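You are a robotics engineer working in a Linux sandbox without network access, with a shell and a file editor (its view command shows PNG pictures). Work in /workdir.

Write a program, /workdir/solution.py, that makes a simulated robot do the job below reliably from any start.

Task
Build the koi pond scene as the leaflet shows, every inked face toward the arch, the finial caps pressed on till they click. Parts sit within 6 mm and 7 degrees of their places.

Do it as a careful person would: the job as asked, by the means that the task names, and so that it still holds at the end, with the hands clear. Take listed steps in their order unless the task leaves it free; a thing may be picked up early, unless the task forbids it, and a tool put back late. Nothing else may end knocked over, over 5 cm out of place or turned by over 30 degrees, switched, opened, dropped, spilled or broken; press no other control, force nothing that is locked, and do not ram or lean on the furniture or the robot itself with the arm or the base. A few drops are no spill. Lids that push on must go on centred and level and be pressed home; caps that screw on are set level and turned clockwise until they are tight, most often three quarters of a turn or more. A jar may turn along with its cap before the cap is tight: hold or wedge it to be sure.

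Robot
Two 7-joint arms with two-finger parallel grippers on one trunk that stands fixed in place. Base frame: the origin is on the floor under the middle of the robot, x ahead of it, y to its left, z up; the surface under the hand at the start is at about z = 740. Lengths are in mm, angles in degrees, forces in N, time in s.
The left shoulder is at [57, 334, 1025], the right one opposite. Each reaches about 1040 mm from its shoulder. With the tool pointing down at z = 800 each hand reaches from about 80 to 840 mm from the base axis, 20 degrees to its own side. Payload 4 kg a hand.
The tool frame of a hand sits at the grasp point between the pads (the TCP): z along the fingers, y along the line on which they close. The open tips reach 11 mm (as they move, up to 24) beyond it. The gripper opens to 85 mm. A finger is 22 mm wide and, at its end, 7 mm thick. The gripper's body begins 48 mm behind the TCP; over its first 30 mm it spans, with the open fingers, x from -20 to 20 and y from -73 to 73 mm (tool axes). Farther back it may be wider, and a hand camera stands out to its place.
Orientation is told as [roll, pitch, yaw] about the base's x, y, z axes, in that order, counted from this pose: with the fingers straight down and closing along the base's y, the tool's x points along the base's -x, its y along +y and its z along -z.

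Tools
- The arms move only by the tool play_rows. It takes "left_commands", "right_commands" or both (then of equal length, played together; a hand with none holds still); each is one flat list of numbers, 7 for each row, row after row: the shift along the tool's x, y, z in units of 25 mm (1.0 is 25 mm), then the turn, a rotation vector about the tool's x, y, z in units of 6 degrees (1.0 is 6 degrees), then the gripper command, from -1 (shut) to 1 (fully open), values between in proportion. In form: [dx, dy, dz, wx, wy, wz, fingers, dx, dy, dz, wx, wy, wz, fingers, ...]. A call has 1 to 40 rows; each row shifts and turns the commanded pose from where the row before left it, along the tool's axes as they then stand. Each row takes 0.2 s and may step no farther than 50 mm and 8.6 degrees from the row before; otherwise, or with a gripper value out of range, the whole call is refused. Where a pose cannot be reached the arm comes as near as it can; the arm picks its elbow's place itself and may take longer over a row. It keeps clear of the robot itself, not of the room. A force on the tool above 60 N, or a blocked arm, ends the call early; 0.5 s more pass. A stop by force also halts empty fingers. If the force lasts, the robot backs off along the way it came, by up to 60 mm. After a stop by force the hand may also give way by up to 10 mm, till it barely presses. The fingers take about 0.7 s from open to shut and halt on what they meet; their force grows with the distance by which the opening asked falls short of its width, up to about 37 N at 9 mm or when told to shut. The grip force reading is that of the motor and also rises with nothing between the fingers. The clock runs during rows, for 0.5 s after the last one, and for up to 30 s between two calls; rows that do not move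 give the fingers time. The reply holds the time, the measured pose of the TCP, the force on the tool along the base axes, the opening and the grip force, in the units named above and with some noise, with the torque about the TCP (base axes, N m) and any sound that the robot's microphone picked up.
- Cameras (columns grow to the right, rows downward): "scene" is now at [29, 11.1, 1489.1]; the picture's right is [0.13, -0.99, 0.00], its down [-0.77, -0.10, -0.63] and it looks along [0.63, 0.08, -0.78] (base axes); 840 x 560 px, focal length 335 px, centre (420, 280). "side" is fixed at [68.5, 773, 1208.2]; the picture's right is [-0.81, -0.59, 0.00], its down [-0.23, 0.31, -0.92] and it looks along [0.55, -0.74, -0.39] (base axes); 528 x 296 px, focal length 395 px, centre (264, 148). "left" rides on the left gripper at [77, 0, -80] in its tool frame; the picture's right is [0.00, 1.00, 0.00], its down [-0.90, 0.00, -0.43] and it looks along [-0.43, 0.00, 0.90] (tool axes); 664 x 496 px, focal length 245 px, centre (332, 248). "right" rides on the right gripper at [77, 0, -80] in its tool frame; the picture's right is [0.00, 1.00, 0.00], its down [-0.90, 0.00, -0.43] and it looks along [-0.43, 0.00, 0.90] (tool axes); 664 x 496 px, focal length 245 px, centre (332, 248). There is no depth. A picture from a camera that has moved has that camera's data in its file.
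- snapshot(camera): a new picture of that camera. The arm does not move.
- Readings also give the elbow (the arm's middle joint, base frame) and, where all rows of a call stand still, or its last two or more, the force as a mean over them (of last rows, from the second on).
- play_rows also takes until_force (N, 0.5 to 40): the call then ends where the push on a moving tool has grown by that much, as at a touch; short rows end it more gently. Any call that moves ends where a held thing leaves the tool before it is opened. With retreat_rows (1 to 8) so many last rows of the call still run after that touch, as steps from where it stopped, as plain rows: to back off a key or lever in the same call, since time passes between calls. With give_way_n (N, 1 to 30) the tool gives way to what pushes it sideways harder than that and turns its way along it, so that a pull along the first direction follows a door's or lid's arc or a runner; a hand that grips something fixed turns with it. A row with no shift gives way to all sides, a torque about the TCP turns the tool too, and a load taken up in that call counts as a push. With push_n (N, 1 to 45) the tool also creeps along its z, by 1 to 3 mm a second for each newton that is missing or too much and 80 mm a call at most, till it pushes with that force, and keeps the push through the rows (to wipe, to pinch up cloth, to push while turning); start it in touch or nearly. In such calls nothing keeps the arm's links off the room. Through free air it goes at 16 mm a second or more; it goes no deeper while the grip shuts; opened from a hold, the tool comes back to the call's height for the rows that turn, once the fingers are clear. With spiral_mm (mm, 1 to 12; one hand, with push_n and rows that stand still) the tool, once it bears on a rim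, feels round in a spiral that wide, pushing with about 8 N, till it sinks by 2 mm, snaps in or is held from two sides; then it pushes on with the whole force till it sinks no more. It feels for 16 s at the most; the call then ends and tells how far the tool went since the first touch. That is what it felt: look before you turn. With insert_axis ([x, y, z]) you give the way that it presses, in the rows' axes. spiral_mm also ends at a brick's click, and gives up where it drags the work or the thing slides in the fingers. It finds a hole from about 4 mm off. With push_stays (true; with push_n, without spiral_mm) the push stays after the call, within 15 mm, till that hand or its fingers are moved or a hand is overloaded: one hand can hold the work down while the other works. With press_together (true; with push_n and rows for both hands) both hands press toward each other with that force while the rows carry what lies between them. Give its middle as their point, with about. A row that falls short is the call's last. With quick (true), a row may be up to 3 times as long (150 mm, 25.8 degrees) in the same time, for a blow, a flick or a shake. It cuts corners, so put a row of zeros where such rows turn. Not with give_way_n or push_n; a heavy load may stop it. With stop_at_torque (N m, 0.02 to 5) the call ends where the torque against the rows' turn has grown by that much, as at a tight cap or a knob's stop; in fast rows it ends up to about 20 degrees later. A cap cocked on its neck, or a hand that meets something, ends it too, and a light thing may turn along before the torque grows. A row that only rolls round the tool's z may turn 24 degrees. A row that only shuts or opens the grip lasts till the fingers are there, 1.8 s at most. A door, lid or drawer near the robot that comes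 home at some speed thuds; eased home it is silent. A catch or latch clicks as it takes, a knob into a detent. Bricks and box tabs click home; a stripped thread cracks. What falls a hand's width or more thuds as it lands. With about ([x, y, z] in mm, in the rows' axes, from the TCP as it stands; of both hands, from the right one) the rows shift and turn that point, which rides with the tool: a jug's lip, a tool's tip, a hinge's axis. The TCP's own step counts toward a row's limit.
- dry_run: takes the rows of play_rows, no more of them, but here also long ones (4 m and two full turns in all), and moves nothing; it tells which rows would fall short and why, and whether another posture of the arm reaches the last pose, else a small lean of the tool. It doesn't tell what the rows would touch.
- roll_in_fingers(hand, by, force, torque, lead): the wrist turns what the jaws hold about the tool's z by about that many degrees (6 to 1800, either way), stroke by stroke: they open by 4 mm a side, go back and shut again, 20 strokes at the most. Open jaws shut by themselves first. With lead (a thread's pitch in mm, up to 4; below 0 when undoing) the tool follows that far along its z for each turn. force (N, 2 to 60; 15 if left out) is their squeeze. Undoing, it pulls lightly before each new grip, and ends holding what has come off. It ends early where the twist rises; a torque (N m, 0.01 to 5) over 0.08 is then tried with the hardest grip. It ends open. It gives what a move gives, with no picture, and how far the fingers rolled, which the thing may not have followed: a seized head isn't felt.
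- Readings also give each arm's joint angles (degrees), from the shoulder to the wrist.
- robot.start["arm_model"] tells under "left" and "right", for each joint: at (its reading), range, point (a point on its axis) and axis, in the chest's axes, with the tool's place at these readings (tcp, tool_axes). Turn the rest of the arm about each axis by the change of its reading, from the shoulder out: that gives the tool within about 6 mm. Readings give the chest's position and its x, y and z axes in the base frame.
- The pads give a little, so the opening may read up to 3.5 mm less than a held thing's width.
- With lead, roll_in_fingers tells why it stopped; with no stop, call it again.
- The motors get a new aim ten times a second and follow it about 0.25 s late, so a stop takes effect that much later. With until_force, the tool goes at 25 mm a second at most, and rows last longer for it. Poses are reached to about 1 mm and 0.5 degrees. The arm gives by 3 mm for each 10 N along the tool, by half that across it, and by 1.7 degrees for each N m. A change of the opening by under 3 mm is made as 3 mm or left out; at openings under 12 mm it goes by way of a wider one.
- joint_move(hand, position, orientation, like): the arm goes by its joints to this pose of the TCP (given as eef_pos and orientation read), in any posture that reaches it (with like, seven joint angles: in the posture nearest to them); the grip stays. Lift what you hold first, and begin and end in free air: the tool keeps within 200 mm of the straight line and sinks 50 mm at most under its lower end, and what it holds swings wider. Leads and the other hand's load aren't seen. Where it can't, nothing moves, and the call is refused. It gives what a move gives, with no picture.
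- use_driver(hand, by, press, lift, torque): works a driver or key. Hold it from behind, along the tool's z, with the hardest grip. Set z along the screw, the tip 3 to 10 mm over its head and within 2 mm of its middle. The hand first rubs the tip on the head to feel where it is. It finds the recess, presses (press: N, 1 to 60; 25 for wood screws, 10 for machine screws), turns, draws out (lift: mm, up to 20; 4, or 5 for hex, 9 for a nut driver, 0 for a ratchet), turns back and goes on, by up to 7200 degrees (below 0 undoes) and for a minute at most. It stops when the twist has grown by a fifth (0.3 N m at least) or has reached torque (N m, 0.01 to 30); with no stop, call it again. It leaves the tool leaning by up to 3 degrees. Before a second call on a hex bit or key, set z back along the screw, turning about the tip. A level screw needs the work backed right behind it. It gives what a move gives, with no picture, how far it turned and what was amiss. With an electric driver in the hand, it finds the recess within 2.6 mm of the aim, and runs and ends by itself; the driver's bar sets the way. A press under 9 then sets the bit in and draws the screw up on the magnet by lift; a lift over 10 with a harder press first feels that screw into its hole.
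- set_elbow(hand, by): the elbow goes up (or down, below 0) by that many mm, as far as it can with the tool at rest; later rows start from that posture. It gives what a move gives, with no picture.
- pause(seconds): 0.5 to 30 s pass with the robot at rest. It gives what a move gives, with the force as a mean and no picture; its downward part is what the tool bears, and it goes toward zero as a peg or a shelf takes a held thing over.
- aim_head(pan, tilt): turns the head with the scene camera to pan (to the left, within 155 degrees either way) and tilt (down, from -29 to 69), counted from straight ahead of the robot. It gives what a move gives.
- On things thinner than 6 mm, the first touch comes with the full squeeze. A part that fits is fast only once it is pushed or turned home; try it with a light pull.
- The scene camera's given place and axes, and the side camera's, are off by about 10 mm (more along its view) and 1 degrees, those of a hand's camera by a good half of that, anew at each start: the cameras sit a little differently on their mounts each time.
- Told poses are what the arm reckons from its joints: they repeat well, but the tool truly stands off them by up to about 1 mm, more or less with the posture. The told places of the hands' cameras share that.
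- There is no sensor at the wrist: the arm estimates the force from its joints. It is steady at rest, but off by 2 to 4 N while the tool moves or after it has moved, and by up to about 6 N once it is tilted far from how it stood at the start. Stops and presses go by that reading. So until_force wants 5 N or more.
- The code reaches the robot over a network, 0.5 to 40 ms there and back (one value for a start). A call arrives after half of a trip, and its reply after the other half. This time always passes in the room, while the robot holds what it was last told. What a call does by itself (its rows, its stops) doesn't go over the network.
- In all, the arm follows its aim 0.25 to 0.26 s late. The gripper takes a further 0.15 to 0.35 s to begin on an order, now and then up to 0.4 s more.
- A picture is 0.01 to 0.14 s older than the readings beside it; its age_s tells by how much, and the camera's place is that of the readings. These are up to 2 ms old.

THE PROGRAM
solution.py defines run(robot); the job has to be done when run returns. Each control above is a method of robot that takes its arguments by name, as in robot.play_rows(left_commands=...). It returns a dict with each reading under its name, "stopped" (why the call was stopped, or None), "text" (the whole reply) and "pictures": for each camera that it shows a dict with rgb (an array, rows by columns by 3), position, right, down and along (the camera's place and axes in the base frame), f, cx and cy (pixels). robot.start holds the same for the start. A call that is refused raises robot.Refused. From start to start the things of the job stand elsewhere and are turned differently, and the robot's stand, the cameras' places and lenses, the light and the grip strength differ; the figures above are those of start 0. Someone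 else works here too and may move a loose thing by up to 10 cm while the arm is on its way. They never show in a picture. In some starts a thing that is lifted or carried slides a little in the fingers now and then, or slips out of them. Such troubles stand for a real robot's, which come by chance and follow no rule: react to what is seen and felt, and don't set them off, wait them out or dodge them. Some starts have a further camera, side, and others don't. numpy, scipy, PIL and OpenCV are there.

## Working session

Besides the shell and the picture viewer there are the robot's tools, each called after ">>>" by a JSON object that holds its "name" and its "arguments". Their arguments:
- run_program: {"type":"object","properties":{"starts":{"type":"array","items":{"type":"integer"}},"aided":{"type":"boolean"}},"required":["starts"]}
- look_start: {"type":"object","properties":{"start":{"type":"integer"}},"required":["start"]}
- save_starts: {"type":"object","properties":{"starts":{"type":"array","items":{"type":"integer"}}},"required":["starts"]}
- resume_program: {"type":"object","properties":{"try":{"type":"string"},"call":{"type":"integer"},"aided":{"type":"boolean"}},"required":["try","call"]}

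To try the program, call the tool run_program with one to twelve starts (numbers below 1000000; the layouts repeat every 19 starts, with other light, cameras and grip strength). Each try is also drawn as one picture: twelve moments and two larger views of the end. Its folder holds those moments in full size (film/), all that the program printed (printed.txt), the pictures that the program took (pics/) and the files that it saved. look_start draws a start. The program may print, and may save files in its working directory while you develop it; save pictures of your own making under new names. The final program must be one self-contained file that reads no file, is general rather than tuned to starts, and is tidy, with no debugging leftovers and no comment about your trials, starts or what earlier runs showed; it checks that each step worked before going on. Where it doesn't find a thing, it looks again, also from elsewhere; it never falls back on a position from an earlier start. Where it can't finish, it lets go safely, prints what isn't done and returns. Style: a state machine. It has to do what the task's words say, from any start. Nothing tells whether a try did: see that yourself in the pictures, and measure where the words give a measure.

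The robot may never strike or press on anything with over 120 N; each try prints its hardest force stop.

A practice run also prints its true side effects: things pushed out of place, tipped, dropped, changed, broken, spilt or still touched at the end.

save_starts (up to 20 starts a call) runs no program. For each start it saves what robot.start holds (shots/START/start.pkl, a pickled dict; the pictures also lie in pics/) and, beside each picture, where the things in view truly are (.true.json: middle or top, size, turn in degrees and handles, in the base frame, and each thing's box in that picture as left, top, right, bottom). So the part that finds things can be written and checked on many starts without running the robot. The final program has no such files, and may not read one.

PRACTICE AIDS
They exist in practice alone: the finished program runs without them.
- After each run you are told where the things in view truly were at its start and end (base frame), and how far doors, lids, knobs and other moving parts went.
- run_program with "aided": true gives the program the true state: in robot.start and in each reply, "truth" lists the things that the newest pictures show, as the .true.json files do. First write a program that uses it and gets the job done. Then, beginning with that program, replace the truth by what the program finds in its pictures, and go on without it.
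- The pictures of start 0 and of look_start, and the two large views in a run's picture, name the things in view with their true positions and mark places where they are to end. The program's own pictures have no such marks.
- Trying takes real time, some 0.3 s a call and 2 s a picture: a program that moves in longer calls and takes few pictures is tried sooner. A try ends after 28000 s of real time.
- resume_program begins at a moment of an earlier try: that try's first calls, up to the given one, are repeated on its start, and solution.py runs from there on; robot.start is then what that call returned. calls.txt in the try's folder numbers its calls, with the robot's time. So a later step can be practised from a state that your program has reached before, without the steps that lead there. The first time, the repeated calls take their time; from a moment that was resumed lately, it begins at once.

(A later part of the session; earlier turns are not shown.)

```bash
cd /workdir; cat src/e_scene.py
```

```text
# ---------------------------------------------------------------- the scene

class Scene:
    """What is known of the things on the table."""

    def __init__(self, rig):
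        self.rig, self.parts = rig, kit()
        self.racks = []                       # points on the racks' boards
        self.held = self.holder = self.grasp = None   # the grasp is the tool's pose in the held part's frame
        rig.tracker.hidden = self.sight()

    @property
    def base(self):
        return self.rig.tracker.base

    @property
    def top(self):
        return self.base[2, 3]

    @property
    def ground(self):
        return self.top - BASE_SIZE[2]

    def pose(self, part):
        if part is self.held:
            return self.holder.pose @ inv(self.grasp)
        return self.base @ part.seat if part.seated else part.seen

    def known(self, but=None):
        return [(part, self.pose(part)) for part in self.parts if part is not but and self.pose(part) is not None]

    def sight(self, of=None, floor=-np.inf):
        """A test for the points that lie below a floor or are hidden in a picture by anything but one part."""
        def hidden(view, X):
            result = X[:, 2] < floor - 0.5
            for undo, boxes in view.hands:
                result |= boxes_hide(boxes, put(undo, view.eye), put(undo, X))
            for part, pose in self.known(but=of):
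                result |= part.model.hides(put(inv(pose), view.eye), put(inv(pose), X))
            return result
        return hidden

    def outline_rack(self, parts):
        feet = np.vstack([put(inv(self.base) @ part.seen, part.model.cloud[part.model.cloud[:, 2] < -1]) for part in parts])
        box = np.array([np.r_[feet.min(0)[:2] - 18.5, -BASE_SIZE[2]], np.r_[feet.max(0)[:2] + 18.5, -RACK]])
        self.racks.append(put(self.base, box_cloud(box, 6.0)))

    def obstacles(self, but=None):
        """Points on everything but the ground, the hands and the held part."""
        if not self.rig.tracker.placed:
            return np.zeros((1, 3))
        board = box_cloud(np.array([(-0.5, -0.5, -1), (0.5, 0.5, 0)]) * BASE_SIZE, 6.0)
        leaflet = put(shift(130, 0, -BASE_SIZE[2]) @ spin(y=29), mesh(0, span(-240, 230, 12), span(0, 330, 12)))
        parts = [put(pose, part.model.cloud) for part, pose in self.known(but) if part is not self.held]
        return np.vstack([put(self.base, board), put(self.base, leaflet), *self.racks, *parts])


class Clearance:
    """Tells how far a hand, with its load, stays from the things about it."""
    AMPLE = 30.0

    def __init__(self, scene, arm, opening, but=None, other_hand=True):
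        self.points = scene.obstacles(but)
        if other_hand:
            other = scene.rig.other(arm)
            hand = put(other.pose, np.vstack([box_cloud(box + [[-8], [8]], 15.0) for box in hand_boxes(other.opening)]))
            self.points = np.vstack([self.points, hand] + [hand - (0, 0, 30)] * (scene.holder is other))
        self.ground = scene.ground if scene.rig.tracker.placed else -np.inf
        self.boxes = hand_boxes(opening)
        self.corners = np.vstack([mesh(*box.T) for box in self.boxes])
        self.bounds = self.corners.min(0) - self.AMPLE, self.corners.max(0) + self.AMPLE
        self.load = None
        if scene.held is not None and scene.holder is arm:
            cloud = scene.held.model.cloud
            self.load, self.tree = put(inv(scene.grasp), cloud[::len(cloud) // 400 + 1]), cKDTree(self.points)

    def __call__(self, T):
        X = put(inv(T), self.points)
        X = X[((X > self.bounds[0]) & (X < self.bounds[1])).all(1)]
        outside = np.maximum(self.boxes[:, :1] - X, X - self.boxes[:, 1:])
        gaps = norm(np.maximum(outside, 0), axis=2) + np.minimum(outside.max(2), 0)
        gap = min(gaps.min(initial=self.AMPLE), put(T, self.corners)[:, 2].min() - self.ground + 2.5)
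        if self.load is not None:
            load = put(T, self.load)
            gap = min(gap, load[:, 2].min() - self.ground, self.tree.query(load, distance_upper_bound=self.AMPLE)[0].min())
        return gap


def along(path):
    """Closely spaced poses on straight lines through a path's poses."""
    for A, B in zip(path, path[1:]):
        distance, angle = apart(A, B)
        for t in np.linspace(0, 1, int(distance / 9 + angle / 4) + 2):
            yield between(A, B, t)


class Pilot:
    """Leads the hands round the things of the scene."""
    MARGIN = 14.0
    VARIANTS = sorted(((norm(v / (45, 10, 17)), v) for v in mesh((-30, 0, 30, 60, 100), (-16, -8, 0, 8, 16, 25, 35), span(-60, 60, 15))),
                      key=lambda variant: variant[0])     # of a camera's distance, elevation and azimuth, with their costs

    def __init__(self, scene):
        self.scene = scene

    def routes(self, arm, goal, opening):
        """Ways that go up, across and down again, the best first."""
        start, gap = arm.pose, Clearance(self.scene, arm, opening)
        tight = [max(0, self.MARGIN - gap(T)) for T in (start, goal)]
        found, best = [], -np.inf
        for rise, corner in itertools.product((0, 15, 30, 50, 75, 105, 140, 180, 230), (None, 0, 1)):
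            cost = 0.05 * rise + (corner is not None)
            if self.MARGIN - cost < best - 1.5:
                continue
            level = min(start[2, 3], goal[2, 3]) + rise
            across = [shift(z=max(0, level - T[2, 3])) @ T for T in (start, goal)]
            if corner is not None:
                legs = np.abs(goal[:2, 3] - start[:2, 3])
                if legs.min() < 10:
                    continue
                across.insert(1, between(*across, legs[corner] / legs.sum()))
                across[1][corner, 3], across[1][1 - corner, 3] = goal[corner, 3], start[1 - corner, 3]
            checks = itertools.chain(((T, 0, 10) for T in along(across)), ((T, tight[0], 0) for T in along([start, across[0]])),
                                     ((T, tight[1], 0) for T in along([goal, across[-1]])))
            least = self.MARGIN
            for T, excuse, sag in checks:
                least = min(least, gap(T) + excuse, gap(shift(z=-sag) @ T) + 3 if sag else least)
                if least < 2.5 or least - cost < best - 1.5 or arm.slack(T) < min(0, arm.slack(start)) - 1:
                    break
            else:
                best = max(best, least - cost)
                path = [start, *across, goal]
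                found.append((least - cost, [B for A, B in zip(path, path[1:]) if max(apart(A, B)) > 0.5]))
        return [path for _, path in sorted(found, key=lambda route: -route[0])]

    def route(self, arm, goal, opening, then=()):
        """The best way to a pose that the arm can follow from its present posture, with some further poses; or None."""
        return next((path for path in self.routes(arm, goal, opening)[:2] if arm.can_go([*path, goal, *then])), None)

    def follow(self, arm, path):
        for T in path:
            distance = apart(arm.pose, T)[0]
            if not arm.go(T, step=np.clip(distance / 4, 8, 30 if self.scene.holder is arm else 45)):
                raise Trouble(f'the {arm.name} hand was held up on its way')

    def lay_by(self, arm, orientation):
        """A pose high on the arm's own side, with the tool turned as given."""
        T = frame((0, 0, self.scene.top + 290 if self.scene.rig.tracker.placed else arm.pose[2, 3]), orientation[:3, :3])
        T[:2, 3] = (400, 360 * arm.side) - put(T, (0, 0, -WRIST / 3))[:2]
        return T

    def unwind(self, arm, goal):
        """Takes up a posture from which a pose is easy to reach."""
        like, ease = arm.best_posture(goal)
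        if ease < 3:
            return False
        safe = self.lay_by(arm, arm.pose)
        if arm.pose[2, 3] < safe[2, 3] - 40:
            path = self.route(arm, safe, arm.opening) or self.route(arm, frame((*arm.pose[:2, 3], safe[2, 3] - 30), safe[:3, :3]), arm.opening)
            if path is None:
                return False
            self.follow(arm, path)
        return arm.swing(self.lay_by(arm, goal), arm.posture(self.lay_by(arm, goal), like)[0])

    def approach(self, arm, goal, opening=None, then=()):
        """Gives a way to a pose, after changing the arm's posture if need be; or None."""
        opening = arm.opening if opening is None else opening
        path = self.route(arm, goal, opening, then)
        if path is None and self.unwind(arm, goal):
            path = self.route(arm, goal, opening, then)
        return path

    def travel(self, arm, goal, then=()):
        path = self.approach(arm, goal, then=then)
        if path is None:
            raise Trouble(f'the {arm.name} hand finds no way')
        self.follow(arm, path)

    def park(self, arm):
        self.travel(arm, self.lay_by(arm, spin(y=-10) @ DOWN))

    def viewpoints(self, arm, point, spot, subject):
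        """Free tool poses from which the camera faces a point and little of the subject is hidden, the best first."""
        gap, yaw = Clearance(self.scene, arm, OPEN), turn_of(self.scene.base)[2]
        other, hidden, found = self.scene.rig.other(arm), self.scene.sight(subject), []
        X = np.array([point]) if subject is None else put(self.scene.pose(subject), subject.shown.cloud[::7])
        for cost, variant in self.VARIANTS:
            T = looking(point, *(spot + variant + (0, 0, yaw)))
            if arm.slack(T) > 8 and gap(T) > 12:
                eye = SimpleNamespace(eye=put(T, CAMERA[:3, 3]), hands=[(inv(other.pose), hand_boxes(other.opening))])
                found.append((cost + 5 * hidden(eye, X).mean() * (subject is not None) - min(arm.slack(T), 40) / 60, T))
            if len(found) > 11:
                break
        return [T for _, T in sorted(found, key=lambda option: option[0])]

    def watch(self, arm, point, spot, subject=None):
        """A picture of a point from about the given distance, elevation and azimuth; or None."""
        poses = self.viewpoints(arm, point, spot, subject)
        if any(max(apart(arm.pose, T)) < 6 for T in poses[:2]):
            path = []
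        else:
            path = next((path for path in (self.route(arm, T, arm.opening) for T in poses[:4]) if path is not None), None)
            if path is None and poses:
                path = self.approach(arm, poses[0])
        if path is None:
            return None
        self.follow(arm, path)
        if arm.width < OPEN - 3:
            arm.grip(OPEN)
        return arm.look()
```

```bash
cd /workdir; cat src/f_job.py
```

```text
# ---------------------------------------------------------------- the job

FOUND = 0.42                                  # the score from which a match counts
ON_GROUND = np.array([3, 3, 0, 0, 0, 3])      # how a lying thing may move
HOVER = 14.0                                  # how high a part waits over its hole
SLOT_TRIES = [(0, 0), (1.2, 0), (-1.2, 0), (0, 1.2), (0, -1.2), (2.2, 0), (-2.2, 0)]
PEG_TRIES = [(0, 0), (-3, 0), (3, 0), (0, 3), (0, -3), (-6, 0), (-3, 3), (-3, -3), (3, 3), (3, -3), (-9, 0), (6, 0)]


def middle(part, pose):
    return put(pose, (part.model.low + part.model.high) / 2)


class Job:
    """The state machine: each state is a method that returns the next state."""

    def __init__(self, robot):
        self.rig = Rig(robot)
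        self.scene = Scene(self.rig)
        self.pilot = Pilot(self.scene)
        self.tracker = self.rig.tracker
        self.part = self.arm = self.grasp = self.about = self.view = None
        self.failures = dict.fromkeys(self.scene.parts, 0)
        self.misses = self.clicks = 0

    def run(self):
        state = self.find_base
        while state:
            try:
                state = state()
            except (Trouble, self.rig.robot.Refused) as trouble:
                state = self.recover(trouble)

    # ---- getting to know the table

    def find_base(self):
        for arm in self.rig.arms:
            arm.grip(OPEN)
            home = self.pilot.lay_by(arm, spin(y=-10) @ DOWN)
            arm.swing(home, arm.posture(home, EASY)[0])
        for arm, x, y in [(self.rig.right, 560, 0), (self.rig.left, 520, 150), (self.rig.right, 450, -200), (self.rig.left, 650, 250)]:
            view = self.pilot.watch(arm, (x, y, 760), (430, 65, 0))
            rough = view and find_base(view, 765)
            if rough is not None:
                self.tracker.place_base(rough)
                self.tracker.update(arm, view)
                if self.tracker.agrees:
                    return self.survey
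            self.tracker.placed = False
            self.pilot.park(arm)
        raise Trouble('the base is not to be seen')

    def survey(self):
        """Each hand calibrates itself on the base and finds the parts in the rack on its side."""
        for arm in self.rig.right, self.rig.left:
            for spot in (280, 62, 0), (290, 45, -50 * arm.side):
                self.pilot.watch(arm, self.scene.base[:3, 3], spot)
            self.scan_rack(arm)
            for spot in (230, 30, -15 * arm.side), (250, 35, 20 * arm.side):
                self.pilot.watch(arm, self.scene.base[:3, 3], spot)
            for y, lean in (40, 50), (0, 15):
                T = self.scene.base @ pinch(y * arm.side, 110, lean, arm.side)
                path = self.pilot.route(arm, T, OPEN)
                if path:
                    self.pilot.follow(arm, path)
                    arm.look()
            self.pilot.park(arm)
        return self.choose

    def scan_rack(self, arm):
        parts = [part for part in self.scene.parts if isinstance(part, Cutout) and part.side == arm.side and not part.seated]
        for x, y, spot in (-10, 250, (330, 45, 0)), (20, 250, (300, 35, 20)), (-50, 250, (300, 55, -20)), (0, 300, (420, 50, 0)):
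            view = self.pilot.watch(arm, put(self.scene.base, (x, y * arm.side, 35)), spot)
            for part in parts[::-1] if view else ():
                if part.seen is None:
                    part.seen = self.find_standing(view, part, arm.side)
            if all(part.seen is not None for part in parts):
                break
        found = [part for part in parts if part.seen is not None]
        for first, second in itertools.combinations(found, 2):
            if first.model is second.model and first.seen[1, 3] > second.seen[1, 3]:
                first.seen, second.seen = second.seen, first.seen     # the outer twin goes to the far seat
        if found:
            self.scene.outline_rack(found)

    def find_standing(self, view, part, side):
        """Where a part stands in the rack on one side of the base, or None."""
        taken = cKDTree([pose[:3, 3] for _, pose in self.scene.known()] or [(0, 0, 0)])
        batches = [self.scene.base @ twist(mesh(x + span(-45, 45, 2.5), side * (y + span(-45, 45, 2.5)), -RACK, 0, 0, 0))
                   for x in (-160, -70, 20, 110) for y in (175, 265, 355)]
        batches = [poses[taken.query(poses[:, :3, 3])[0] > 25] for poses in batches]
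        pose, score = part.shown.match([view], batches, np.array([3, 3, 0, 0, 0, 0]), self.scene.sight(part, self.scene.top - RACK))
        return pose if score > FOUND else None

    def find_again(self, views, part, reach):
        """Looks for a part within some mm of where it was last seen; True if it is there."""
        steps = span(-reach, reach, 1.5)
        if part.rests:
            free = np.abs(np.r_[(3, 3, 2 * (len(views) > 1)) @ part.seen[:3, :3], 3 * part.seen[2, :3]])
            wide = 500 / norm(part.model.high - part.model.low)
            batches = [twist(mesh(steps, steps, 0, 0, 0, 0)) @ frame(part.seen[:3, 3], turn((0, 0, yaw)) @ part.seen[:3, :3]) for yaw in (0, -wide, wide)]
            floor = -np.inf
        else:
            free, floor = np.array([3, 3, 0, 0, 0, 0.3]), self.scene.top - RACK
            batches = [part.seen @ twist(mesh(steps, steps, floor - part.seen[2, 3], 0, 0, 0))]
        pose, score = part.shown.match(views, batches, free, self.scene.sight(part, floor))
        if score > FOUND:
            part.seen = pose
        return score > FOUND

    def find_lying(self, view, part):
        """The places where things like the part lie on the ground."""
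        xs, ys = span(-330, 300, 2), span(-520, 520, 2)
        hidden, found = self.scene.sight(part), []
        for rest in part.rests:
            size = np.ptp(put(rest, part.model.cloud), axis=0)
            X = put(self.scene.base, mesh(xs, ys, size[2] / 2 - BASE_SIZE[2]))
            mask = likeness(view.colours(X.reshape(len(xs), len(ys), 3)), part.shown.ink) > 0.3
            mask[mask] = ~hidden(view, X[mask.ravel()])
            count, labels = cv2.connectedComponents(cv2.morphologyEx(np.uint8(mask), cv2.MORPH_CLOSE, np.ones((3, 3))))
            for k in np.flatnonzero(np.abs(np.log(4 * np.bincount(labels.ravel()) / size[:2].prod())) < 1.2):
                blob = X[labels.ravel() == k]
                axis = np.linalg.svd(blob - blob.mean(0), full_matrices=False)[2][0]
                long = size[1] > 3 * size[0]
                yaws = np.degrees(np.arctan(-axis[0] / axis[1])) + span(-4, 4, 1) if long else span(0, 345, 15)
                steps = twist(mesh(span(-10, 10, 2), span(-10, 10, 2) * (3 if long else 1), 0, 0, 0, 0))
                batches = [frame((*blob.mean(0)[:2], self.scene.ground), turn((0, 0, yaw))) @ steps @ rest for yaw in yaws]
                found.append(part.shown.match([view], batches, np.abs(np.r_[ON_GROUND[:3] @ rest[:3, :3], ON_GROUND[3:] @ rest[:3, :3]]), hidden))
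        return [pose for pose, score in sorted(found, key=lambda match: -match[1]) if score > FOUND]

    # ---- one part after the other

    def choose(self):
        self.part = next((part for part in self.scene.parts if not part.seated and self.failures[part] < 4), None)
        if self.part is None:
            return self.finish
        return self.locate if self.part.seen is not None else self.search

    def search(self):
        """Looks for the part from more and more places."""
        part = self.part
        if not part.rests:
            self.scan_rack(self.rig.left if part.side > 0 else self.rig.right)
        for x, y, spot in [(-150, -120, (330, 65, 0)), (130, -250, (300, 70, 0)), (-150, 150, (330, 65, 0)), (-120, -380, (330, 70, 0)),
                           (0, -130, (260, 80, 0)), (0, 140, (260, 80, 0)), (50, -420, (330, 70, 0)), (0, 400, (330, 70, 0))]:
            if part.seen is not None:
                break
            arm = self.rig.left if y > 0 else self.rig.right
            self.make_room(arm, looking(put(self.scene.base, (x, y, -BASE_SIZE[2])), *spot))
            view = self.pilot.watch(arm, put(self.scene.base, (x, y, -BASE_SIZE[2])), spot)
            for other in self.scene.parts if view else ():
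                if other.rests and self.scene.pose(other) is None:
                    other.seen = next(iter(self.find_lying(view, other)), None)
        if part.seen is None:
            self.failures[part] += 1
            raise Trouble(f'the {part.name} is not to be seen')
        return self.locate

    def make_room(self, arm, *poses):
        """Parks the other hand if it is in the way of a hand at these poses."""
        other = self.rig.other(arm)
        theirs = cKDTree(np.vstack([put(other.pose, box_cloud(box, 20.0)) for box in hand_boxes(other.opening)]))
        mine = np.vstack([box_cloud(box, 20.0) for box in hand_boxes(30)])
        if min(theirs.query(put(T, mine))[0].min() for T in poses) < 35:
            self.pilot.park(other)

    def locate(self):
        """Takes a close look at the part."""
        part = self.part
        point = middle(part, part.seen)
        arm = self.rig.left if put(inv(self.scene.base), point)[1] > 60 else self.rig.right
        spot = (np.clip(norm(part.model.high - part.model.low) + 130, 180, 260), 55, 0) if part.rests else (220, 45, 0)
        for variant in (0, 0, 0), (30, 10, -25 * arm.side):
            self.make_room(arm, looking(point, *spot))
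            self.view = self.pilot.watch(arm, point, np.add(spot, variant), part)
            if self.view and self.find_again([self.view], part, 10):
                return self.plan
        part.seen = None
        return self.search

    def plan(self):
        """Chooses the hand, the grasp and the turn at the seat that leave the most room."""
        part, options = self.part, []
        for arm in self.rig.arms:
            open_gap, shut_gap = (Clearance(self.scene, arm, part.width + extra, part, other_hand=False) for extra in (part.spare, 9))
            for rank, grasp in enumerate(part.grasps(arm)):
                pick = part.seen @ grasp
                slack, room = min(arm.slack(pick), arm.slack(shift(z=35) @ pick)), open_gap(pick)
                for about in part.turns if slack > 0 and room > 0.5 else ():
                    place = self.scene.base @ part.seat @ spin(z=about) @ shift(z=5) @ grasp
                    least = min(slack, arm.slack(place), arm.slack(shift(z=part.depth + 15) @ place))
                    if least > 0 and shut_gap(place) > 1:
                        options.append((min(room, 6) + min(shut_gap(place), 7) + min(least, 30) / 6 - 0.3 * rank - abs(about + 75 * arm.side) / 25, arm, grasp, about, pick, place))
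        ranked = []
        for value, arm, grasp, about, pick, place in sorted(options, key=lambda option: -option[0])[:40]:
            postures = [arm.best_posture(T) for T in (pick, place)]
            if min(ease for _, ease in postures) > 2:
                ranked.append((value + sum(min(ease, 30) / 10 - 0.02 * norm((q - EASY)[4:6]) for q, ease in postures), arm, grasp, about))
        if not ranked:
            raise Trouble(f'there is no way to hold the {part.name}')
        _, self.arm, self.grasp, self.about = max(ranked, key=lambda option: option[0])
        return self.pick

    @property
    def seat(self):
        return self.scene.base @ self.part.seat @ spin(z=self.about)

    def pick(self):
        part, arm = self.part, self.arm
        self.make_room(arm, part.seen @ self.grasp, shift(z=60) @ part.seen @ self.grasp)
        opening, height = part.width + part.spare, 60 if part.rests else 22
        path = self.pilot.approach(arm, shift(z=height) @ part.seen @ self.grasp, opening, then=[part.seen @ self.grasp])
        if path is None:
            raise Trouble(f'the {part.name} is out of reach')
        arm.width = opening
        self.pilot.follow(arm, path)
        if part.rests:
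            view = arm.look()
            if not self.find_again([view], part, 6):
                return self.locate
            self.find_again([view, self.view], part, 1.5)
            arm.go(shift(z=22) @ part.seen @ self.grasp, step=12)
        if not arm.steer(part.seen @ self.grasp, step=5, until_force=12):
            raise Trouble(f'the fingers met something at the {part.name}')
        arm.grip(0)
        if not max(part.width - 4, 1) < arm.opening < part.width + 2.5:
            arm.grip(opening)
            raise Trouble(f'the fingers missed the {part.name}')
        self.scene.held, self.scene.holder, self.scene.grasp, self.misses = part, arm, self.grasp, 0
        if not arm.go(shift(z=TAB + 8) @ arm.pose, step=6):
            raise Trouble(f'the {part.name} did not come up')
        return self.carry

    def over_seat(self, height, offset=(0, 0)):
        """The tool's pose with the part's lower end that high over its hole."""
        return self.seat @ shift(*offset, self.part.depth + height) @ self.scene.grasp

    @property
    def height(self):
        """How far the held part is above its seat."""
        return (inv(self.seat) @ self.scene.pose(self.part))[2, 3]

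    def carry(self):
        if not self.part.spots:
            self.pilot.park(self.rig.other(self.arm))
        self.make_room(self.arm, self.over_seat(12), self.over_seat(80), between(self.arm.pose, self.over_seat(80), 0.7))
        self.pilot.travel(self.arm, self.over_seat(HOVER), then=[self.over_seat(-self.part.depth)])
        return self.feel if isinstance(self.part, Cap) else self.align

    def observe(self, spots):
        """Pictures of the part and its seat from the free hand."""
        observer = self.rig.other(self.arm)
        point = put(self.seat, (0, 0, np.clip(self.part.model.high[2] / 3, 10, 25)))
        views = [view for view in (self.pilot.watch(observer, point, spot, self.part) for spot in spots) if view]
        if not views:
            raise Trouble('the free hand cannot see the seat')
        return views

    def gauge(self, views):
        """Measures how the part sits in the fingers."""
        part, tool = self.part, self.arm.pose
        pad = shift(z=TIP - 8)
        step = np.clip(200 / norm(part.model.high - part.model.low), 1, 5)
        for far, wide in (4.5, 3 * step), (18, 24):
            slides = span(-far, far, 1.5 if far < 5 else 2)
            batches = [tool @ pad @ twist(mesh(slides, 0, slides, 0, roll, 0)) @ inv(self.scene.grasp @ pad) for roll in span(-wide, wide, step)]
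            pose, score = part.model.match(views, batches, part.play, self.scene.sight(part, self.scene.top))
            if score > FOUND + (0.1 if far < 5 else 0):
                self.scene.grasp = inv(pose) @ tool
                return
        raise Trouble(f'the {part.name} is not seen in the fingers')

    def align(self):
        self.tracker.loosen(0.4, 0.15)
        own = self.arm.look()
        self.gauge(self.observe(self.part.spots) + [own] * isinstance(self.part, Beam))
        return self.insert

    def lower(self, offset, start, end):
        """Comes down over the seat till the part touches something or is at the end height; gives its height."""
        self.arm.steer(self.over_seat(start + 3, offset), step=4, angle=2)
        self.arm.steer(self.over_seat(start, offset), step=2)
        self.arm.go(self.over_seat(end - self.part.depth, offset), step=2, until_force=6)
        return self.height

    def lift(self):
        self.arm.steer(shift(z=self.part.depth + HOVER - self.height) @ self.arm.pose, step=4)

    def insert(self):
        part = self.part
        if self.lower(SLOT_TRIES[self.misses % len(SLOT_TRIES)], 3, 0.8) < part.depth - 5:
            if not isinstance(part, Post):
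                self.gauge([self.rig.other(self.arm).look()])
            ends = put(inv(self.seat) @ self.scene.pose(part), mesh(0, (part.model.low[1], part.model.high[1]), 0))
            if ends[:, 2].max() < part.depth - 5:
                return self.release
        self.misses += 1
        self.lift()
        if self.misses > 12:
            raise Trouble(f'the {part.name} does not go in')
        return self.align

    def feel(self):
        """Finds the peg by touch: a cap sinks much deeper where it slips over it."""
        self.arm.look()
        self.clicks, heights = self.rig.clicks, []
        for offset in PEG_TRIES:
            heights.append(self.lower(offset, 10, -1))
            best = int(np.argmin(heights))
            if heights[best] < max(*heights, self.part.depth + 1.5) - 3.5:
                if best < len(heights) - 1:
                    self.lift()
                    self.lower(PEG_TRIES[best], 10, -1)
                return self.press
            self.lift()
        raise Trouble(f'the {self.part.name} does not find its peg')

    def press(self):
        for force in (24, 32, 40):
            if self.rig.clicks == self.clicks:
                self.arm.steer(shift(z=-force) @ self.arm.pose, step=1.5, until_force=force)
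        if self.rig.clicks == self.clicks:
            self.lift()
            raise Trouble(f'the {self.part.name} does not click')
        self.arm.steer(self.arm.pose)
        return self.release

    def release(self):
        part, arm = self.part, self.arm
        arm.grip(max(12, part.width + 9))
        self.scene.held = self.scene.holder = None
        part.seated = True
        self.tracker.filled.add(part.hole)
        arm.go(shift(z=25) @ arm.pose, step=8)
        return self.choose

    # ---- trouble and the end

    def recover(self, trouble):
        print(trouble)
        if self.part is None:
            return None
        self.failures[self.part] += 1
        if self.scene.held is not None:
            if self.arm.opening > max(self.part.width - 4, 1):
                return None
            self.scene.held = self.scene.holder = self.part.seen = None
            self.failures[self.part] = 9
        return self.choose

    def finish(self):
        self.part = None
        for arm in self.rig.arms:
            self.pilot.park(arm)
        missing = [part.name for part in self.scene.parts if not part.seated]
        print('Not done: ' + ', '.join(missing) if missing else 'The scene is built.')


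def run(robot):
    Job(robot).run()
```

```bash
cd /workdir; cat dev/fake.py; echo ------; cat dev/rec.py; echo -----; cat dev/mk.py dev/ov.py dev/logv.py dev/v.py dev/ed.py
```

```text
"""kinematic stand-in: python fake.py start [seed]"""
import sys, pickle, types, time
from logv import *
OFF=[(0,0),(-50,-50),(0,-100),(0,50),(-100,-100),(-50,-100),(0,-100),(0,-100),(-50,0),(50,-50),(50,-100),(-100,0),(-150,-50),(-50,0),(-100,0),(-50,50),(-50,0),(-100,-150),(0,50)]
RACKPOS={'left reed':(85,-335),'right reed':(85,-175),'sky':(85,255),'blue wave':(25,255),'teal wave':(-35,255),'green wave':(-95,255),'pebbles':(-155,255),'white koi':(10,-165),'yellow koi':(10,-250),'orange koi':(10,-335),'red koi':(-65,-335),'left lily':(-65,-250),'right lily':(-65,-170),'left post':(85,-282),'right post':(85,-228)}
def play(s,seed=0,job=None,caps=None,only=None,prep=None):
    ns={}; d='/workdir/tmp/f%d_%d'%(s,seed); os.makedirs(d,exist_ok=True); os.chdir(d)
    exec(compile(source(job).replace("def _ckpt(self):","def _ckpt(self):\n    return"),'sol','exec'),ns); g=types.SimpleNamespace(**ns); rng=np.random.default_rng(seed*100+s)
    put,shift,spin,inv,frame,norm=g.put,g.shift,g.spin,g.inv,g.frame,g.norm
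    st=pickle.load(open('/workdir/shots/%d/start.pkl'%s,'rb')); B=shift(615+OFF[s][0],100+OFF[s][1],769)
    body=g.Rig(types.SimpleNamespace(start=st)); kit=g.kit(); T={}
    for p in kit:
        if p.name in RACKPOS: T[p.name]=B@shift(*RACKPOS[p.name],-3)
    T['beam']=B@shift(-150-10*rng.random(),rng.uniform(-20,20),-20)@spin(z=rng.choice([0,0,-15,20]))
    for k,n in enumerate(('left cap','right cap')):
        while True:
            c=caps[k] if caps else (rng.uniform(-180,-95),rng.uniform(-340,-150),rng.uniform(0,360)) if k==0 or rng.random()<.75 else (rng.uniform(120,200),rng.uniform(-320,-215),rng.uniform(0,360))
            T[n]=B@shift(*c[:2],-20)@spin(z=c[2])@kit[-1].rests[0]; X=put(inv(B)@T[n],kit[-1].model.cloud)
            if caps or ((X[:,0].max()<-85.5 or X[:,0].min()>105.5) and (k==0 or norm((T[n]-T['left cap'])[:3,3])>38)): break
    models={p.name:p.model for p in kit}
    class Fake:
        class Refused(Exception): pass
        def __init__(f):
            f.start=st; f.t=0; f.q={a.name:a.read('joint angles') for a in body.arms}; f.T={a.name:a.chain(f.q[a.name])[0] for a in body.arms}; f.op={'left':85.,'right':85.}; f.held={}; f.hard=[]
            f.start={**st,**f.reply()}
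        def reply(f,text='',stopped=None):
            r={'time_s':f.t,'text':text,'stopped':stopped,'chest position':st['chest position'],'chest axes':st['chest axes']}
            for n in f.q:
                r.update({n+'_eef_pos':f.T[n][:3,3].round(2),n+'_orientation':g.Rotation.from_matrix((f.T[n]@g.DOWN)[:3,:3]).as_euler('xyz',degrees=True),n+'_joint angles':f.q[n],n+'_opening':round(f.op[n],1),n+'_wrist_force':np.zeros(3),n+'_grasp_force':0})
            return r
        def step(f,n,q,goal):
            a=getattr(body,n); low,high=a.model['range'].T
            for k in range(25):
                tool,points,axes=a.chain(q); miss=np.r_[goal[:3,3]-tool[:3,3],5*g.turn_of(goal@inv(tool))]
                if norm(miss)<.1: return q,True
                J=np.vstack([np.radians(np.cross(axes,tool[:3,3]-points)).T,5*axes.T]); w=np.clip(np.minimum(q-low,high-q)/25,.02,1)
                undo=w[:,None]*J.T@inv(J*w@J.T+.02*np.eye(6)); ease=(np.clip(low+25-q,0,None)-np.clip(q-high+25,0,None))*.1*(k==0); s=undo@miss+ease-undo@J@ease
                q=np.clip(q+s/max(1,np.abs(s).max()/10),low,high)
            return q,norm(miss)<3
        def meets(f,n,q):
            def bones(n,q):
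                tool,P,_=getattr(body,n).chain(q); W=put(tool,(0,0,-309)); E=P[3]; return np.vstack([np.linspace(E,W,9),np.linspace(W,put(tool,(0,0,-110)),5)])
            o='left' if n=='right' else 'right'; return g.cKDTree(bones(o,f.q[o])).query(bones(n,q))[0].min()<112
        def rows(f,kw):
            n='left' if 'left_commands' in kw else 'right'; return n,np.reshape(kw[n+'_commands'],(-1,7))
        def dry_run(f,**kw):
            n,rows=f.rows(kw); q,A=f.q[n],f.T[n]
            if len(rows)>40: raise f.Refused('long')
            for r in rows:
                Z=A@g.twist(np.r_[r[:3]*25,r[3:6]*6]); m=int(max(norm(r[:3])*25/40,norm(r[3:6])*6/8))+1
                for t in np.arange(1,m+1)/m:
                    q,ok=f.step(n,q,g.between(A,Z,t))
                    if not ok or f.meets(n,q): return f.reply('would fall short')
                A=Z
            return f.reply('ok')
        def play_rows(f,until_force=None,**kw):
            n,rows=f.rows(kw); A=f.T[n]; text=''; f.t+=.5
            assert len(rows)<=40 and norm(rows[:,:3],axis=1).max()<=2 and norm(rows[:,3:6],axis=1).max()*6<=8.6
            for r in rows:
                A=A@g.twist(np.r_[r[:3]*25,r[3:6]*6]); f.t+=.2
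                if n in f.held and 'cap' in f.held[n][0] and until_force and r[:3]@A[2,:3]<0:
                    P=inv(B)@A@f.held[n][1]
                    if P[2,2]>.99 and 110<P[2,3]<133: 
                        text='heard: snap' if until_force>15 else ''; return f.reply(text,'force')
                q,ok=f.step(n,f.q[n],A); f.q[n]=q; f.T[n]=getattr(body,n).chain(q)[0] if not ok else A
                if not ok: return f.reply('short','short')
                w=(r[6]+1)*42.5
                if n in f.held:
                    T[f.held[n][0]]=f.T[n]@f.held[n][1]
                    if w>f.op[n]:
                        name=f.held.pop(n)[0]; P=inv(B)@T[name]
                        if 'cap' in name and P[2,3]<20: T[name]=shift(z=-10.3-P[2,3])@T[name]
                    else: continue
                if w<f.op[n]:
                    for name,m in models.items():
                        X=put(inv(f.T[n])@T[name],m.cloud); X=X[(abs(X[:,0])<11)&(X[:,2]<24)&(X[:,2]>-14)&(abs(X[:,1])<f.op[n]/2)]
                        if len(X) and np.ptp(X[:,1])>w: w=np.ptp(X[:,1]); f.held[n]=(name,inv(f.T[n])@T[name]); break
                f.op[n]=w
            return f.reply(text)
        def joint_move(f,hand,position,orientation,like):
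            goal=frame(position,g.Rotation.from_euler('xyz',orientation,degrees=True).as_matrix())@g.DOWN; q,e=getattr(body,hand).posture(goal,np.array(like))
            if e<0 or f.meets(hand,q): raise f.Refused('no')
            f.q[hand],f.T[hand]=q,goal; f.t+=8
            if hand in f.held: T[f.held[hand][0]]=goal@f.held[hand][1]
            return f.reply()
        def pause(f,seconds): f.t+=seconds+.5; return f.reply()
        def snapshot(f,camera):
            C=f.T[camera]@g.CAMERA; return {**f.reply(),'pictures':{camera:dict(rgb=np.zeros((496,664,3),np.uint8),position=C[:3,3],right=C[:3,0],down=C[:3,1],along=C[:3,2],f=245.,cx=332,cy=248)}}
    F=Fake()
    def update(self,arm,view):
        self.support=self.expected=100; self.x[38:]=np.r_[B[:3,3],0]
    g.Tracker.update=update; ns['find_base']=lambda v,t:np.r_[B[:3,3],0]
    def seen(model,view,P,hid):
        n=len(model.outline(view,P,hid)[0]); return .8 if n>.3*len(model.contour(put(inv(P),view.eye))[0]) else .1
    def names(model): return [p.name for p in ns['_J'][0].scene.parts if model in (p.model,p.shown)]
    def match(self,views,batches,free,hid):
        C=np.vstack(batches); N=names(self)
        if not N: return (B@shift(150,0,-24)@spin(y=29),.8)
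        d=[norm(C[:,:3,3]-T[n][:3,3],axis=1).min() for n in N]; P=T[N[int(np.argmin(d))]]; return (P,seen(self,views[0],P,hid)) if min(d)<8 else (C[0],0.)
    g.Model.match=match; ns['_hook'](g.Model,'match',ns['_m'])
    def lying(self,view,part):
        hid=self.scene.sight(part); return [T[n] for n in names(part.model) if (inv(B)@T[n])[2,3]<0 and abs(T[n][2,2])<2 and (n not in RACKPOS or abs(T[n][2,2])<.5) and seen(part.shown,view,T[n],hid)>.5 and all(norm((T[n]-P)[:3,3])>5 for _,P in self.scene.known(part))]
    g.Job.find_lying=lying
    class R:
        def __init__(r,f): r.f=io.BytesIO(); r.start=f.start; r.Refused=f.Refused; r.n=r.c=r.t=0
        def __getattr__(r,name):
            def call(**kw): r.c+=1; x=getattr(F,name)(**kw); r.t=F.t; r.n+=name=='snapshot'; return x
            return call
    ns['Rec']=R
    if only:
        def setup(job):
            for k,p in enumerate(job.scene.parts):
                if k not in only and k<max(only): p.seated=True; T[p.name]=B@p.seat
                elif k not in only: job.failures[p]=9
            for side in 1,-1: job.scene.racks.append(put(B,g.box_cloud(np.array([(-85,-360,-20),(105,-145,-3.)] if side<0 else [(-175,175,-20),(105,335,-3.)]),6.)))
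        ns['setup']=setup
    if prep: prep(ns,T,B,F)
    out=io.StringIO(); t0=time.time()
    with contextlib.redirect_stdout(out): ns['run'](F)
    N=open('notes.txt').read()
    print(s,seed,'t %.0f'%F.t,'real %.0f'%(time.time()-t0),'swings',N.count('joint_move'),'noroute',N.count('no route'),'|',out.getvalue().replace('\n',' | ')[:700],flush=True)
    return ns
if __name__=='__main__':
    for s in eval(sys.argv[1]+','): play(s,int(sys.argv[2]) if len(sys.argv)>2 else 0,only=eval(sys.argv[3]) if len(sys.argv)>3 else None)
------


# ---- development recorder
import pickle as _pk, time as _tm, sys as _sys, traceback as _tb
np.set_printoptions(precision=2, suppress=True, linewidth=200)
class Rec:
    def __init__(s, robot):
        s.r = robot; s.start = robot.start; s.Refused = robot.Refused; s.f = open('log.pkl', 'wb'); s.n = 0; s.t = 0; s.c = 0
        _pk.dump(('start', {}, {k: v for k, v in robot.start.items() if k != 'pictures'}), s.f)
    def __getattr__(s, name):
        def f(**kw):
            s.c += 1
            try: r = getattr(s.r, name)(**kw)
            except s.r.Refused as e:
                _pk.dump((name, kw, str(e)), s.f); raise
            s.t = r.get('time_s', s.t); q = dict(r)
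            if name == 'snapshot':
                s.n += 1
                q['pictures'] = {c: {**p, 'rgb': cv2.imencode('.png', np.asarray(p['rgb']))[1]} for c, p in r['pictures'].items()}
            _pk.dump((name, kw, q), s.f); s.f.flush()
            return r
        return f
_LOG = [None]; _J = [None]; _MATCHES = []; _T0 = _tm.time()
def note(*a):
    r = _J[0].rig.robot
    print('%4d %6.1f' % (r.c, r.t), *a, file=_LOG[0]); _LOG[0].flush()
def rel(T):
    D = inv(_J[0].scene.base) @ T; return np.r_[D[:3, 3], turn_of(D)]
def _hook(cls, name, after=None, before=None):
    f = getattr(cls, name)
    def g(self, *a, **k):
        if before: before(self, *a, **k)
        r = f(self, *a, **k)
        if after: after(self, r, *a, **k)
        return r
    g.__name__ = name; setattr(cls, name, g)
def _m(self, r, views, *a, **k):
    J = _J[0]; n = ([p.name for p in J.scene.parts if self in (p.model, p.shown)] + ['peg'])[0].split('left ')[-1]
    _MATCHES.append((J.rig.robot.n, self, views, r[0], r[1], a[-1], n)); note('    match', n, len(views), '%.2f' % r[1], rel(r[0]))
    if len(_MATCHES) > 3 and not _KEEP: del _MATCHES[0]
_KEEP = False
def _look(self, r):
    t = self.rig.tracker; r.n = self.rig.robot.n
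    note('  look', self.name, '#%d' % r.n, t.support, t.expected, t.x[38:], 'err', put(self.error, self.told[:3, 3]) - self.told[:3, 3], 'q', self.read('joint angles').round().astype(int))
def _call(self, r, tool, **k):
    t = r['text']; snd = [l for l in t.split('\n') if 'sound' in l.lower() or 'heard' in l.lower() or 'click' in l.lower() or 'thud' in l.lower()]
    h = k.get('hand') or ('left' if 'left_commands' in k else 'right')
    if r['stopped'] or snd or tool == 'joint_move' or 'push_n' in k or 'until_force' in k:
        note('   ', tool, h, {a: b for a, b in k.items() if 'commands' not in a and a not in ('position', 'orientation', 'like', 'hand')}, str(r['stopped'])[:90], snd, 'F', r[h + '_wrist_force'], 'op', r[h + '_opening'], 'z', r[h + '_eef_pos'][2], 'q', np.round(r[h + '_joint angles']).astype(int))
def _grip(self, r, w):
    if w < 80: note('    grip', self.name, w, self.opening, self.read('grasp_force'))
def _state(n):
    def b(self, *a):
        x = ''
        if self.scene.held is not None and self.about is not None:
            D = inv(self.seat) @ self.scene.pose(self.part); x = np.r_[D[:3, 3], turn_of(D)]
        note(n.upper(), self.part.name if self.part else '', *a, x, 'real %d' % (_tm.time() - _T0))
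    _hook(Job, n, before=b)
def _plan(self, r):
    if r == self.pick: note('  plan', self.arm.name, 'about', self.about, 'grasp', self.grasp[:3, 3], self.grasp[:3, 2], self.grasp[:3, 0])
def _gauge(self, r, *a, **k):
    D = inv(self.scene.grasp @ inv(self.grasp)); E = inv(self.seat) @ self.scene.pose(self.part)
    note('  gauge slide', np.r_[D[:3, 3], turn_of(D)], 'at', np.r_[E[:3, 3], turn_of(E)])
def _route(self, r, arm, goal, *a, **k):
    if r is None: note('    no route', arm.name, rel(goal)[:3] if arm.rig.tracker.placed else '', 'slack %.0f' % arm.slack(goal))
_hook(Model, 'match', _m); _hook(Arm, 'look', _look); _hook(Rig, 'call', _call); _hook(Arm, 'grip', _grip); _hook(Job, 'plan', _plan); _hook(Job, 'gauge', _gauge); _hook(Pilot, 'route', _route)
for _n in 'find_base survey search locate pick carry align insert release feel recover finish check inspect press fetch set_down hand_over'.split():
    if hasattr(Job, _n): _state(_n)
def _ckpt(self):
    r = self.rig.robot; t = self.tracker; P = self.scene.parts
    d = dict(tr={k: v for k, v in vars(t).items() if k != 'hidden'}, parts=[(p.seen, p.seated) for p in P], racks=self.scene.racks,
             arms=[(a.aim, a.width) for a in self.rig.arms], start={k: v for k, v in r.start.items() if k != 'pictures'}, state={k: v for k, v in self.rig.state.items() if k != 'pictures'},
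             part=P.index(self.part) if self.part else None, arm=self.arm and self.arm.name, grasp=self.grasp, about=self.about, held=self.scene.held is not None, sgrasp=self.scene.grasp)
    _pk.dump(d, open('ck%d.pkl' % r.c, 'wb'))
for _n in 'choose carry align feel'.split():
    if hasattr(Job, _n): _hook(Job, _n, before=_ckpt)
RESUME = None
def _restore(robot):
    import glob
    d = _pk.load(open(glob.glob('/workdir/runs/%s/ck%d.pkl' % RESUME)[0], 'rb'))
    r = Rec(robot); r.start = {**d['start'], **d['state']}; r.c = RESUME[1]; r.f.seek(0); r.f.truncate(); _pk.dump(('start', {}, r.start), r.f)
    job = Job(r); vars(job.tracker).update(d['tr']); job.scene.racks = d['racks']
    for p, (a, b) in zip(job.scene.parts, d['parts']): p.seen, p.seated = a, b
    for a, (aim, w) in zip(job.rig.arms, d['arms']): a.aim, a.width = aim, w
    job.part = None if d['part'] is None else job.scene.parts[d['part']]; job.arm = d['arm'] and getattr(job.rig, d['arm']); job.grasp, job.about = d['grasp'], d['about']
    if d['held']: job.scene.held, job.scene.holder, job.scene.grasp = job.part, job.arm, d['sgrasp']
    return job
def setup(job): pass
def run(robot):
    _LOG[0] = open('notes.txt', 'w'); job = _J[0] = _restore(robot) if RESUME else Job(Rec(robot)); setup(job)
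    try: main(job)
    except Exception: _tb.print_exc(file=_LOG[0]); _LOG[0].flush(); print(_tb.format_exc()[-600:])
def main(job): job.run()
-----
import sys; sys.path.insert(0,'/workdir/dev')
from logv import source
s=source(sys.argv[1] if len(sys.argv)>1 else None); compile(s,'s','exec'); open('/workdir/solution.py','w').write(s)
import sys; from logv import *; from v import *
run=sys.argv[1]; sel=sys.argv[2] if len(sys.argv)>2 else '-6:'
ns,views,job=replay(run)
M=ns['_MATCHES']; ms=eval('M[%s]'%sel) if ':' in sel else [m for m in M if m[0] in eval(sel+',')]
ims=[i for m in ms for i in overlay(ns,m)]
save(grid(ims,min(4,len(ims))),'ov')
import pickle, cv2, numpy as np, glob, io, contextlib, os
def readlog(run):
    out=[]
    with open(glob.glob('/workdir/runs/%s/log.pkl'%run)[0],'rb') as f:
        while True:
            try: out.append(pickle.load(f))
            except Exception: break
    return out
def pic(e):
    p=dict(list(e[2]['pictures'].values())[0]); p['rgb']=cv2.imdecode(p['rgb'],1); return p
class End(BaseException): pass
class Replay:
    """strict: replays calls in order"""
    class Refused(Exception): pass
    def __init__(s,run,upto=None):
        s.log=readlog(run)[:upto]; s.start=s.log[0][2]; s.k=0; s.c=0; s.t=0; s.n=0
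    def __getattr__(s,name):
        def f(**kw):
            if s.k+1>=len(s.log): raise End()
            e=s.log[s.k+1]
            if e[0]!=name: print('DIVERGED',s.c+1,e[0],name); raise End()
            s.c+=1; s.k+=1
            if isinstance(e[2],str): raise s.Refused(e[2])
            r=dict(e[2]); s.t=r.get('time_s',s.t)
            if name=='snapshot': r['pictures']={kw['camera']:pic(e)}; s.n+=1
            return r
        return f
def source(job=None):
    return ''.join(open(f).read() for f in sorted(glob.glob('/workdir/src/*.py')))+open('/workdir/dev/rec.py').read()+(open('/workdir/dev/'+job).read() if job else '')
def replay(run,src=None,upto=None):
    """re-runs a program (the run's own if none is given) on the run's log"""
    ns={}; os.chdir('/workdir/tmp'); exec(compile(src or open(glob.glob('/workdir/runs/%s/solution.py'%run)[0]).read(),'sol','exec'),ns)
    views=[]; V=ns['View']; init=V.__init__
    def hook(self,p): init(self,p); views.append(self)
    V.__init__=hook; ns['Rec']=lambda r:setattr(r,'f',io.BytesIO()) or r; ns['_KEEP']=True
    try: ns['run'](Replay(run,upto))
    except End: pass
    os.chdir('/workdir/dev')
    return ns,views,ns['_J'][0]
def ortho(v,T,y0,y1,z0,z1,s,grid=10,x=-1.5):
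    ys=y1-np.arange(int((y1-y0)*s))/s; zs=z1-np.arange(int((z1-z0)*s))/s
    Y,Z=np.meshgrid(ys,zs); X=np.stack([Y*0+x,Y,Z],-1)@T[:3,:3].T+T[:3,3]
    im=v.pick(v.project(X),method=cv2.INTER_CUBIC)
    im=np.clip(255*(np.clip(im,0,255)/255)**.7,0,255).astype(np.uint8)
    if grid:
        for y in range(int(np.ceil(y0/grid))*grid,int(y1)+1,grid):
            for z in range(int(np.ceil(z0/grid))*grid,int(z1)+1,grid):
                cv2.circle(im,(int(round((y1-y)*s)),int(round((z1-z)*s))),2,(0,255,255) if y==0 or z==0 else (255,0,255),-1)
    return im
def pics(run):
    return [pic(e)['rgb'] for e in readlog(run) if e[0]=='snapshot']
def overlay(ns,m,size=440):
    """crops of a logged match with its contour"""
    n,model,views,T,sc,hid,name=m; out=[]
    for v in views:
        px=v.project(ns['put'](T,model.cloud)); c=(px.min(0)+px.max(0))/2; r=max(np.ptp(px,axis=0).max()*.62,45); k=size/2/r
        M=np.array([[-k,0,size/2+k*c[0]],[0,-k,size/2+k*c[1]]])
        im=cv2.warpAffine(v.rgb,M,(size,size),flags=cv2.INTER_CUBIC); im=np.clip(255*(np.clip(im,0,255)/255)**.75,0,255).astype(np.uint8)
        for q in v.project(ns['put'](T,model.outline(v,T,lambda v,X:np.any([ns['boxes_hide'](b,ns['put'](u,v.eye),ns['put'](u,X)) for u,b in v.hands],0))[0])): cv2.circle(im,tuple(np.int32((M@np.r_[q,1]).round())),1,(0,255,255),-1)
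        cv2.putText(im,'#%d %s %.2f'%(getattr(v,'n',0),name,sc),(4,16),0,.55,(255,0,255),2); out.append(im)
    return out
import pickle, numpy as np, cv2, sys, json
from PIL import Image
def load(p):
    d=pickle.load(open(p,'rb')); return list(d['pictures'].values())[0]
def loadpng(p):
    d=json.load(open(p[:-4]+'.json')); d={k:(np.array(v) if isinstance(v,list) else v) for k,v in d.items()}
    d['rgb']=np.array(Image.open(p).convert('RGB')); return d
def up(im,s): return cv2.resize(im,None,fx=s,fy=s,interpolation=cv2.INTER_CUBIC)
def save(im,n): Image.fromarray(np.ascontiguousarray(im)).save('/workdir/tmp/'+n+'.png')
def grid(ims,c):
    ims=list(ims)
    h=max(i.shape[0] for i in ims); w=max(i.shape[1] for i in ims)
    ims=[np.pad(i,((0,h-i.shape[0]),(0,w-i.shape[1]),(0,0))) for i in ims]
    while len(ims)%c: ims.append(np.zeros_like(ims[0]))
    return np.vstack([np.hstack(ims[i:i+c]) for i in range(0,len(ims),c)])
def sub(f,a,b,c=1):
    f='/workdir/'+f; s=open(f).read(); assert s.count(a)>=1,(f,a); open(f,'w').write(s.replace(a,b) if c==0 else s.replace(a,b,c))
```

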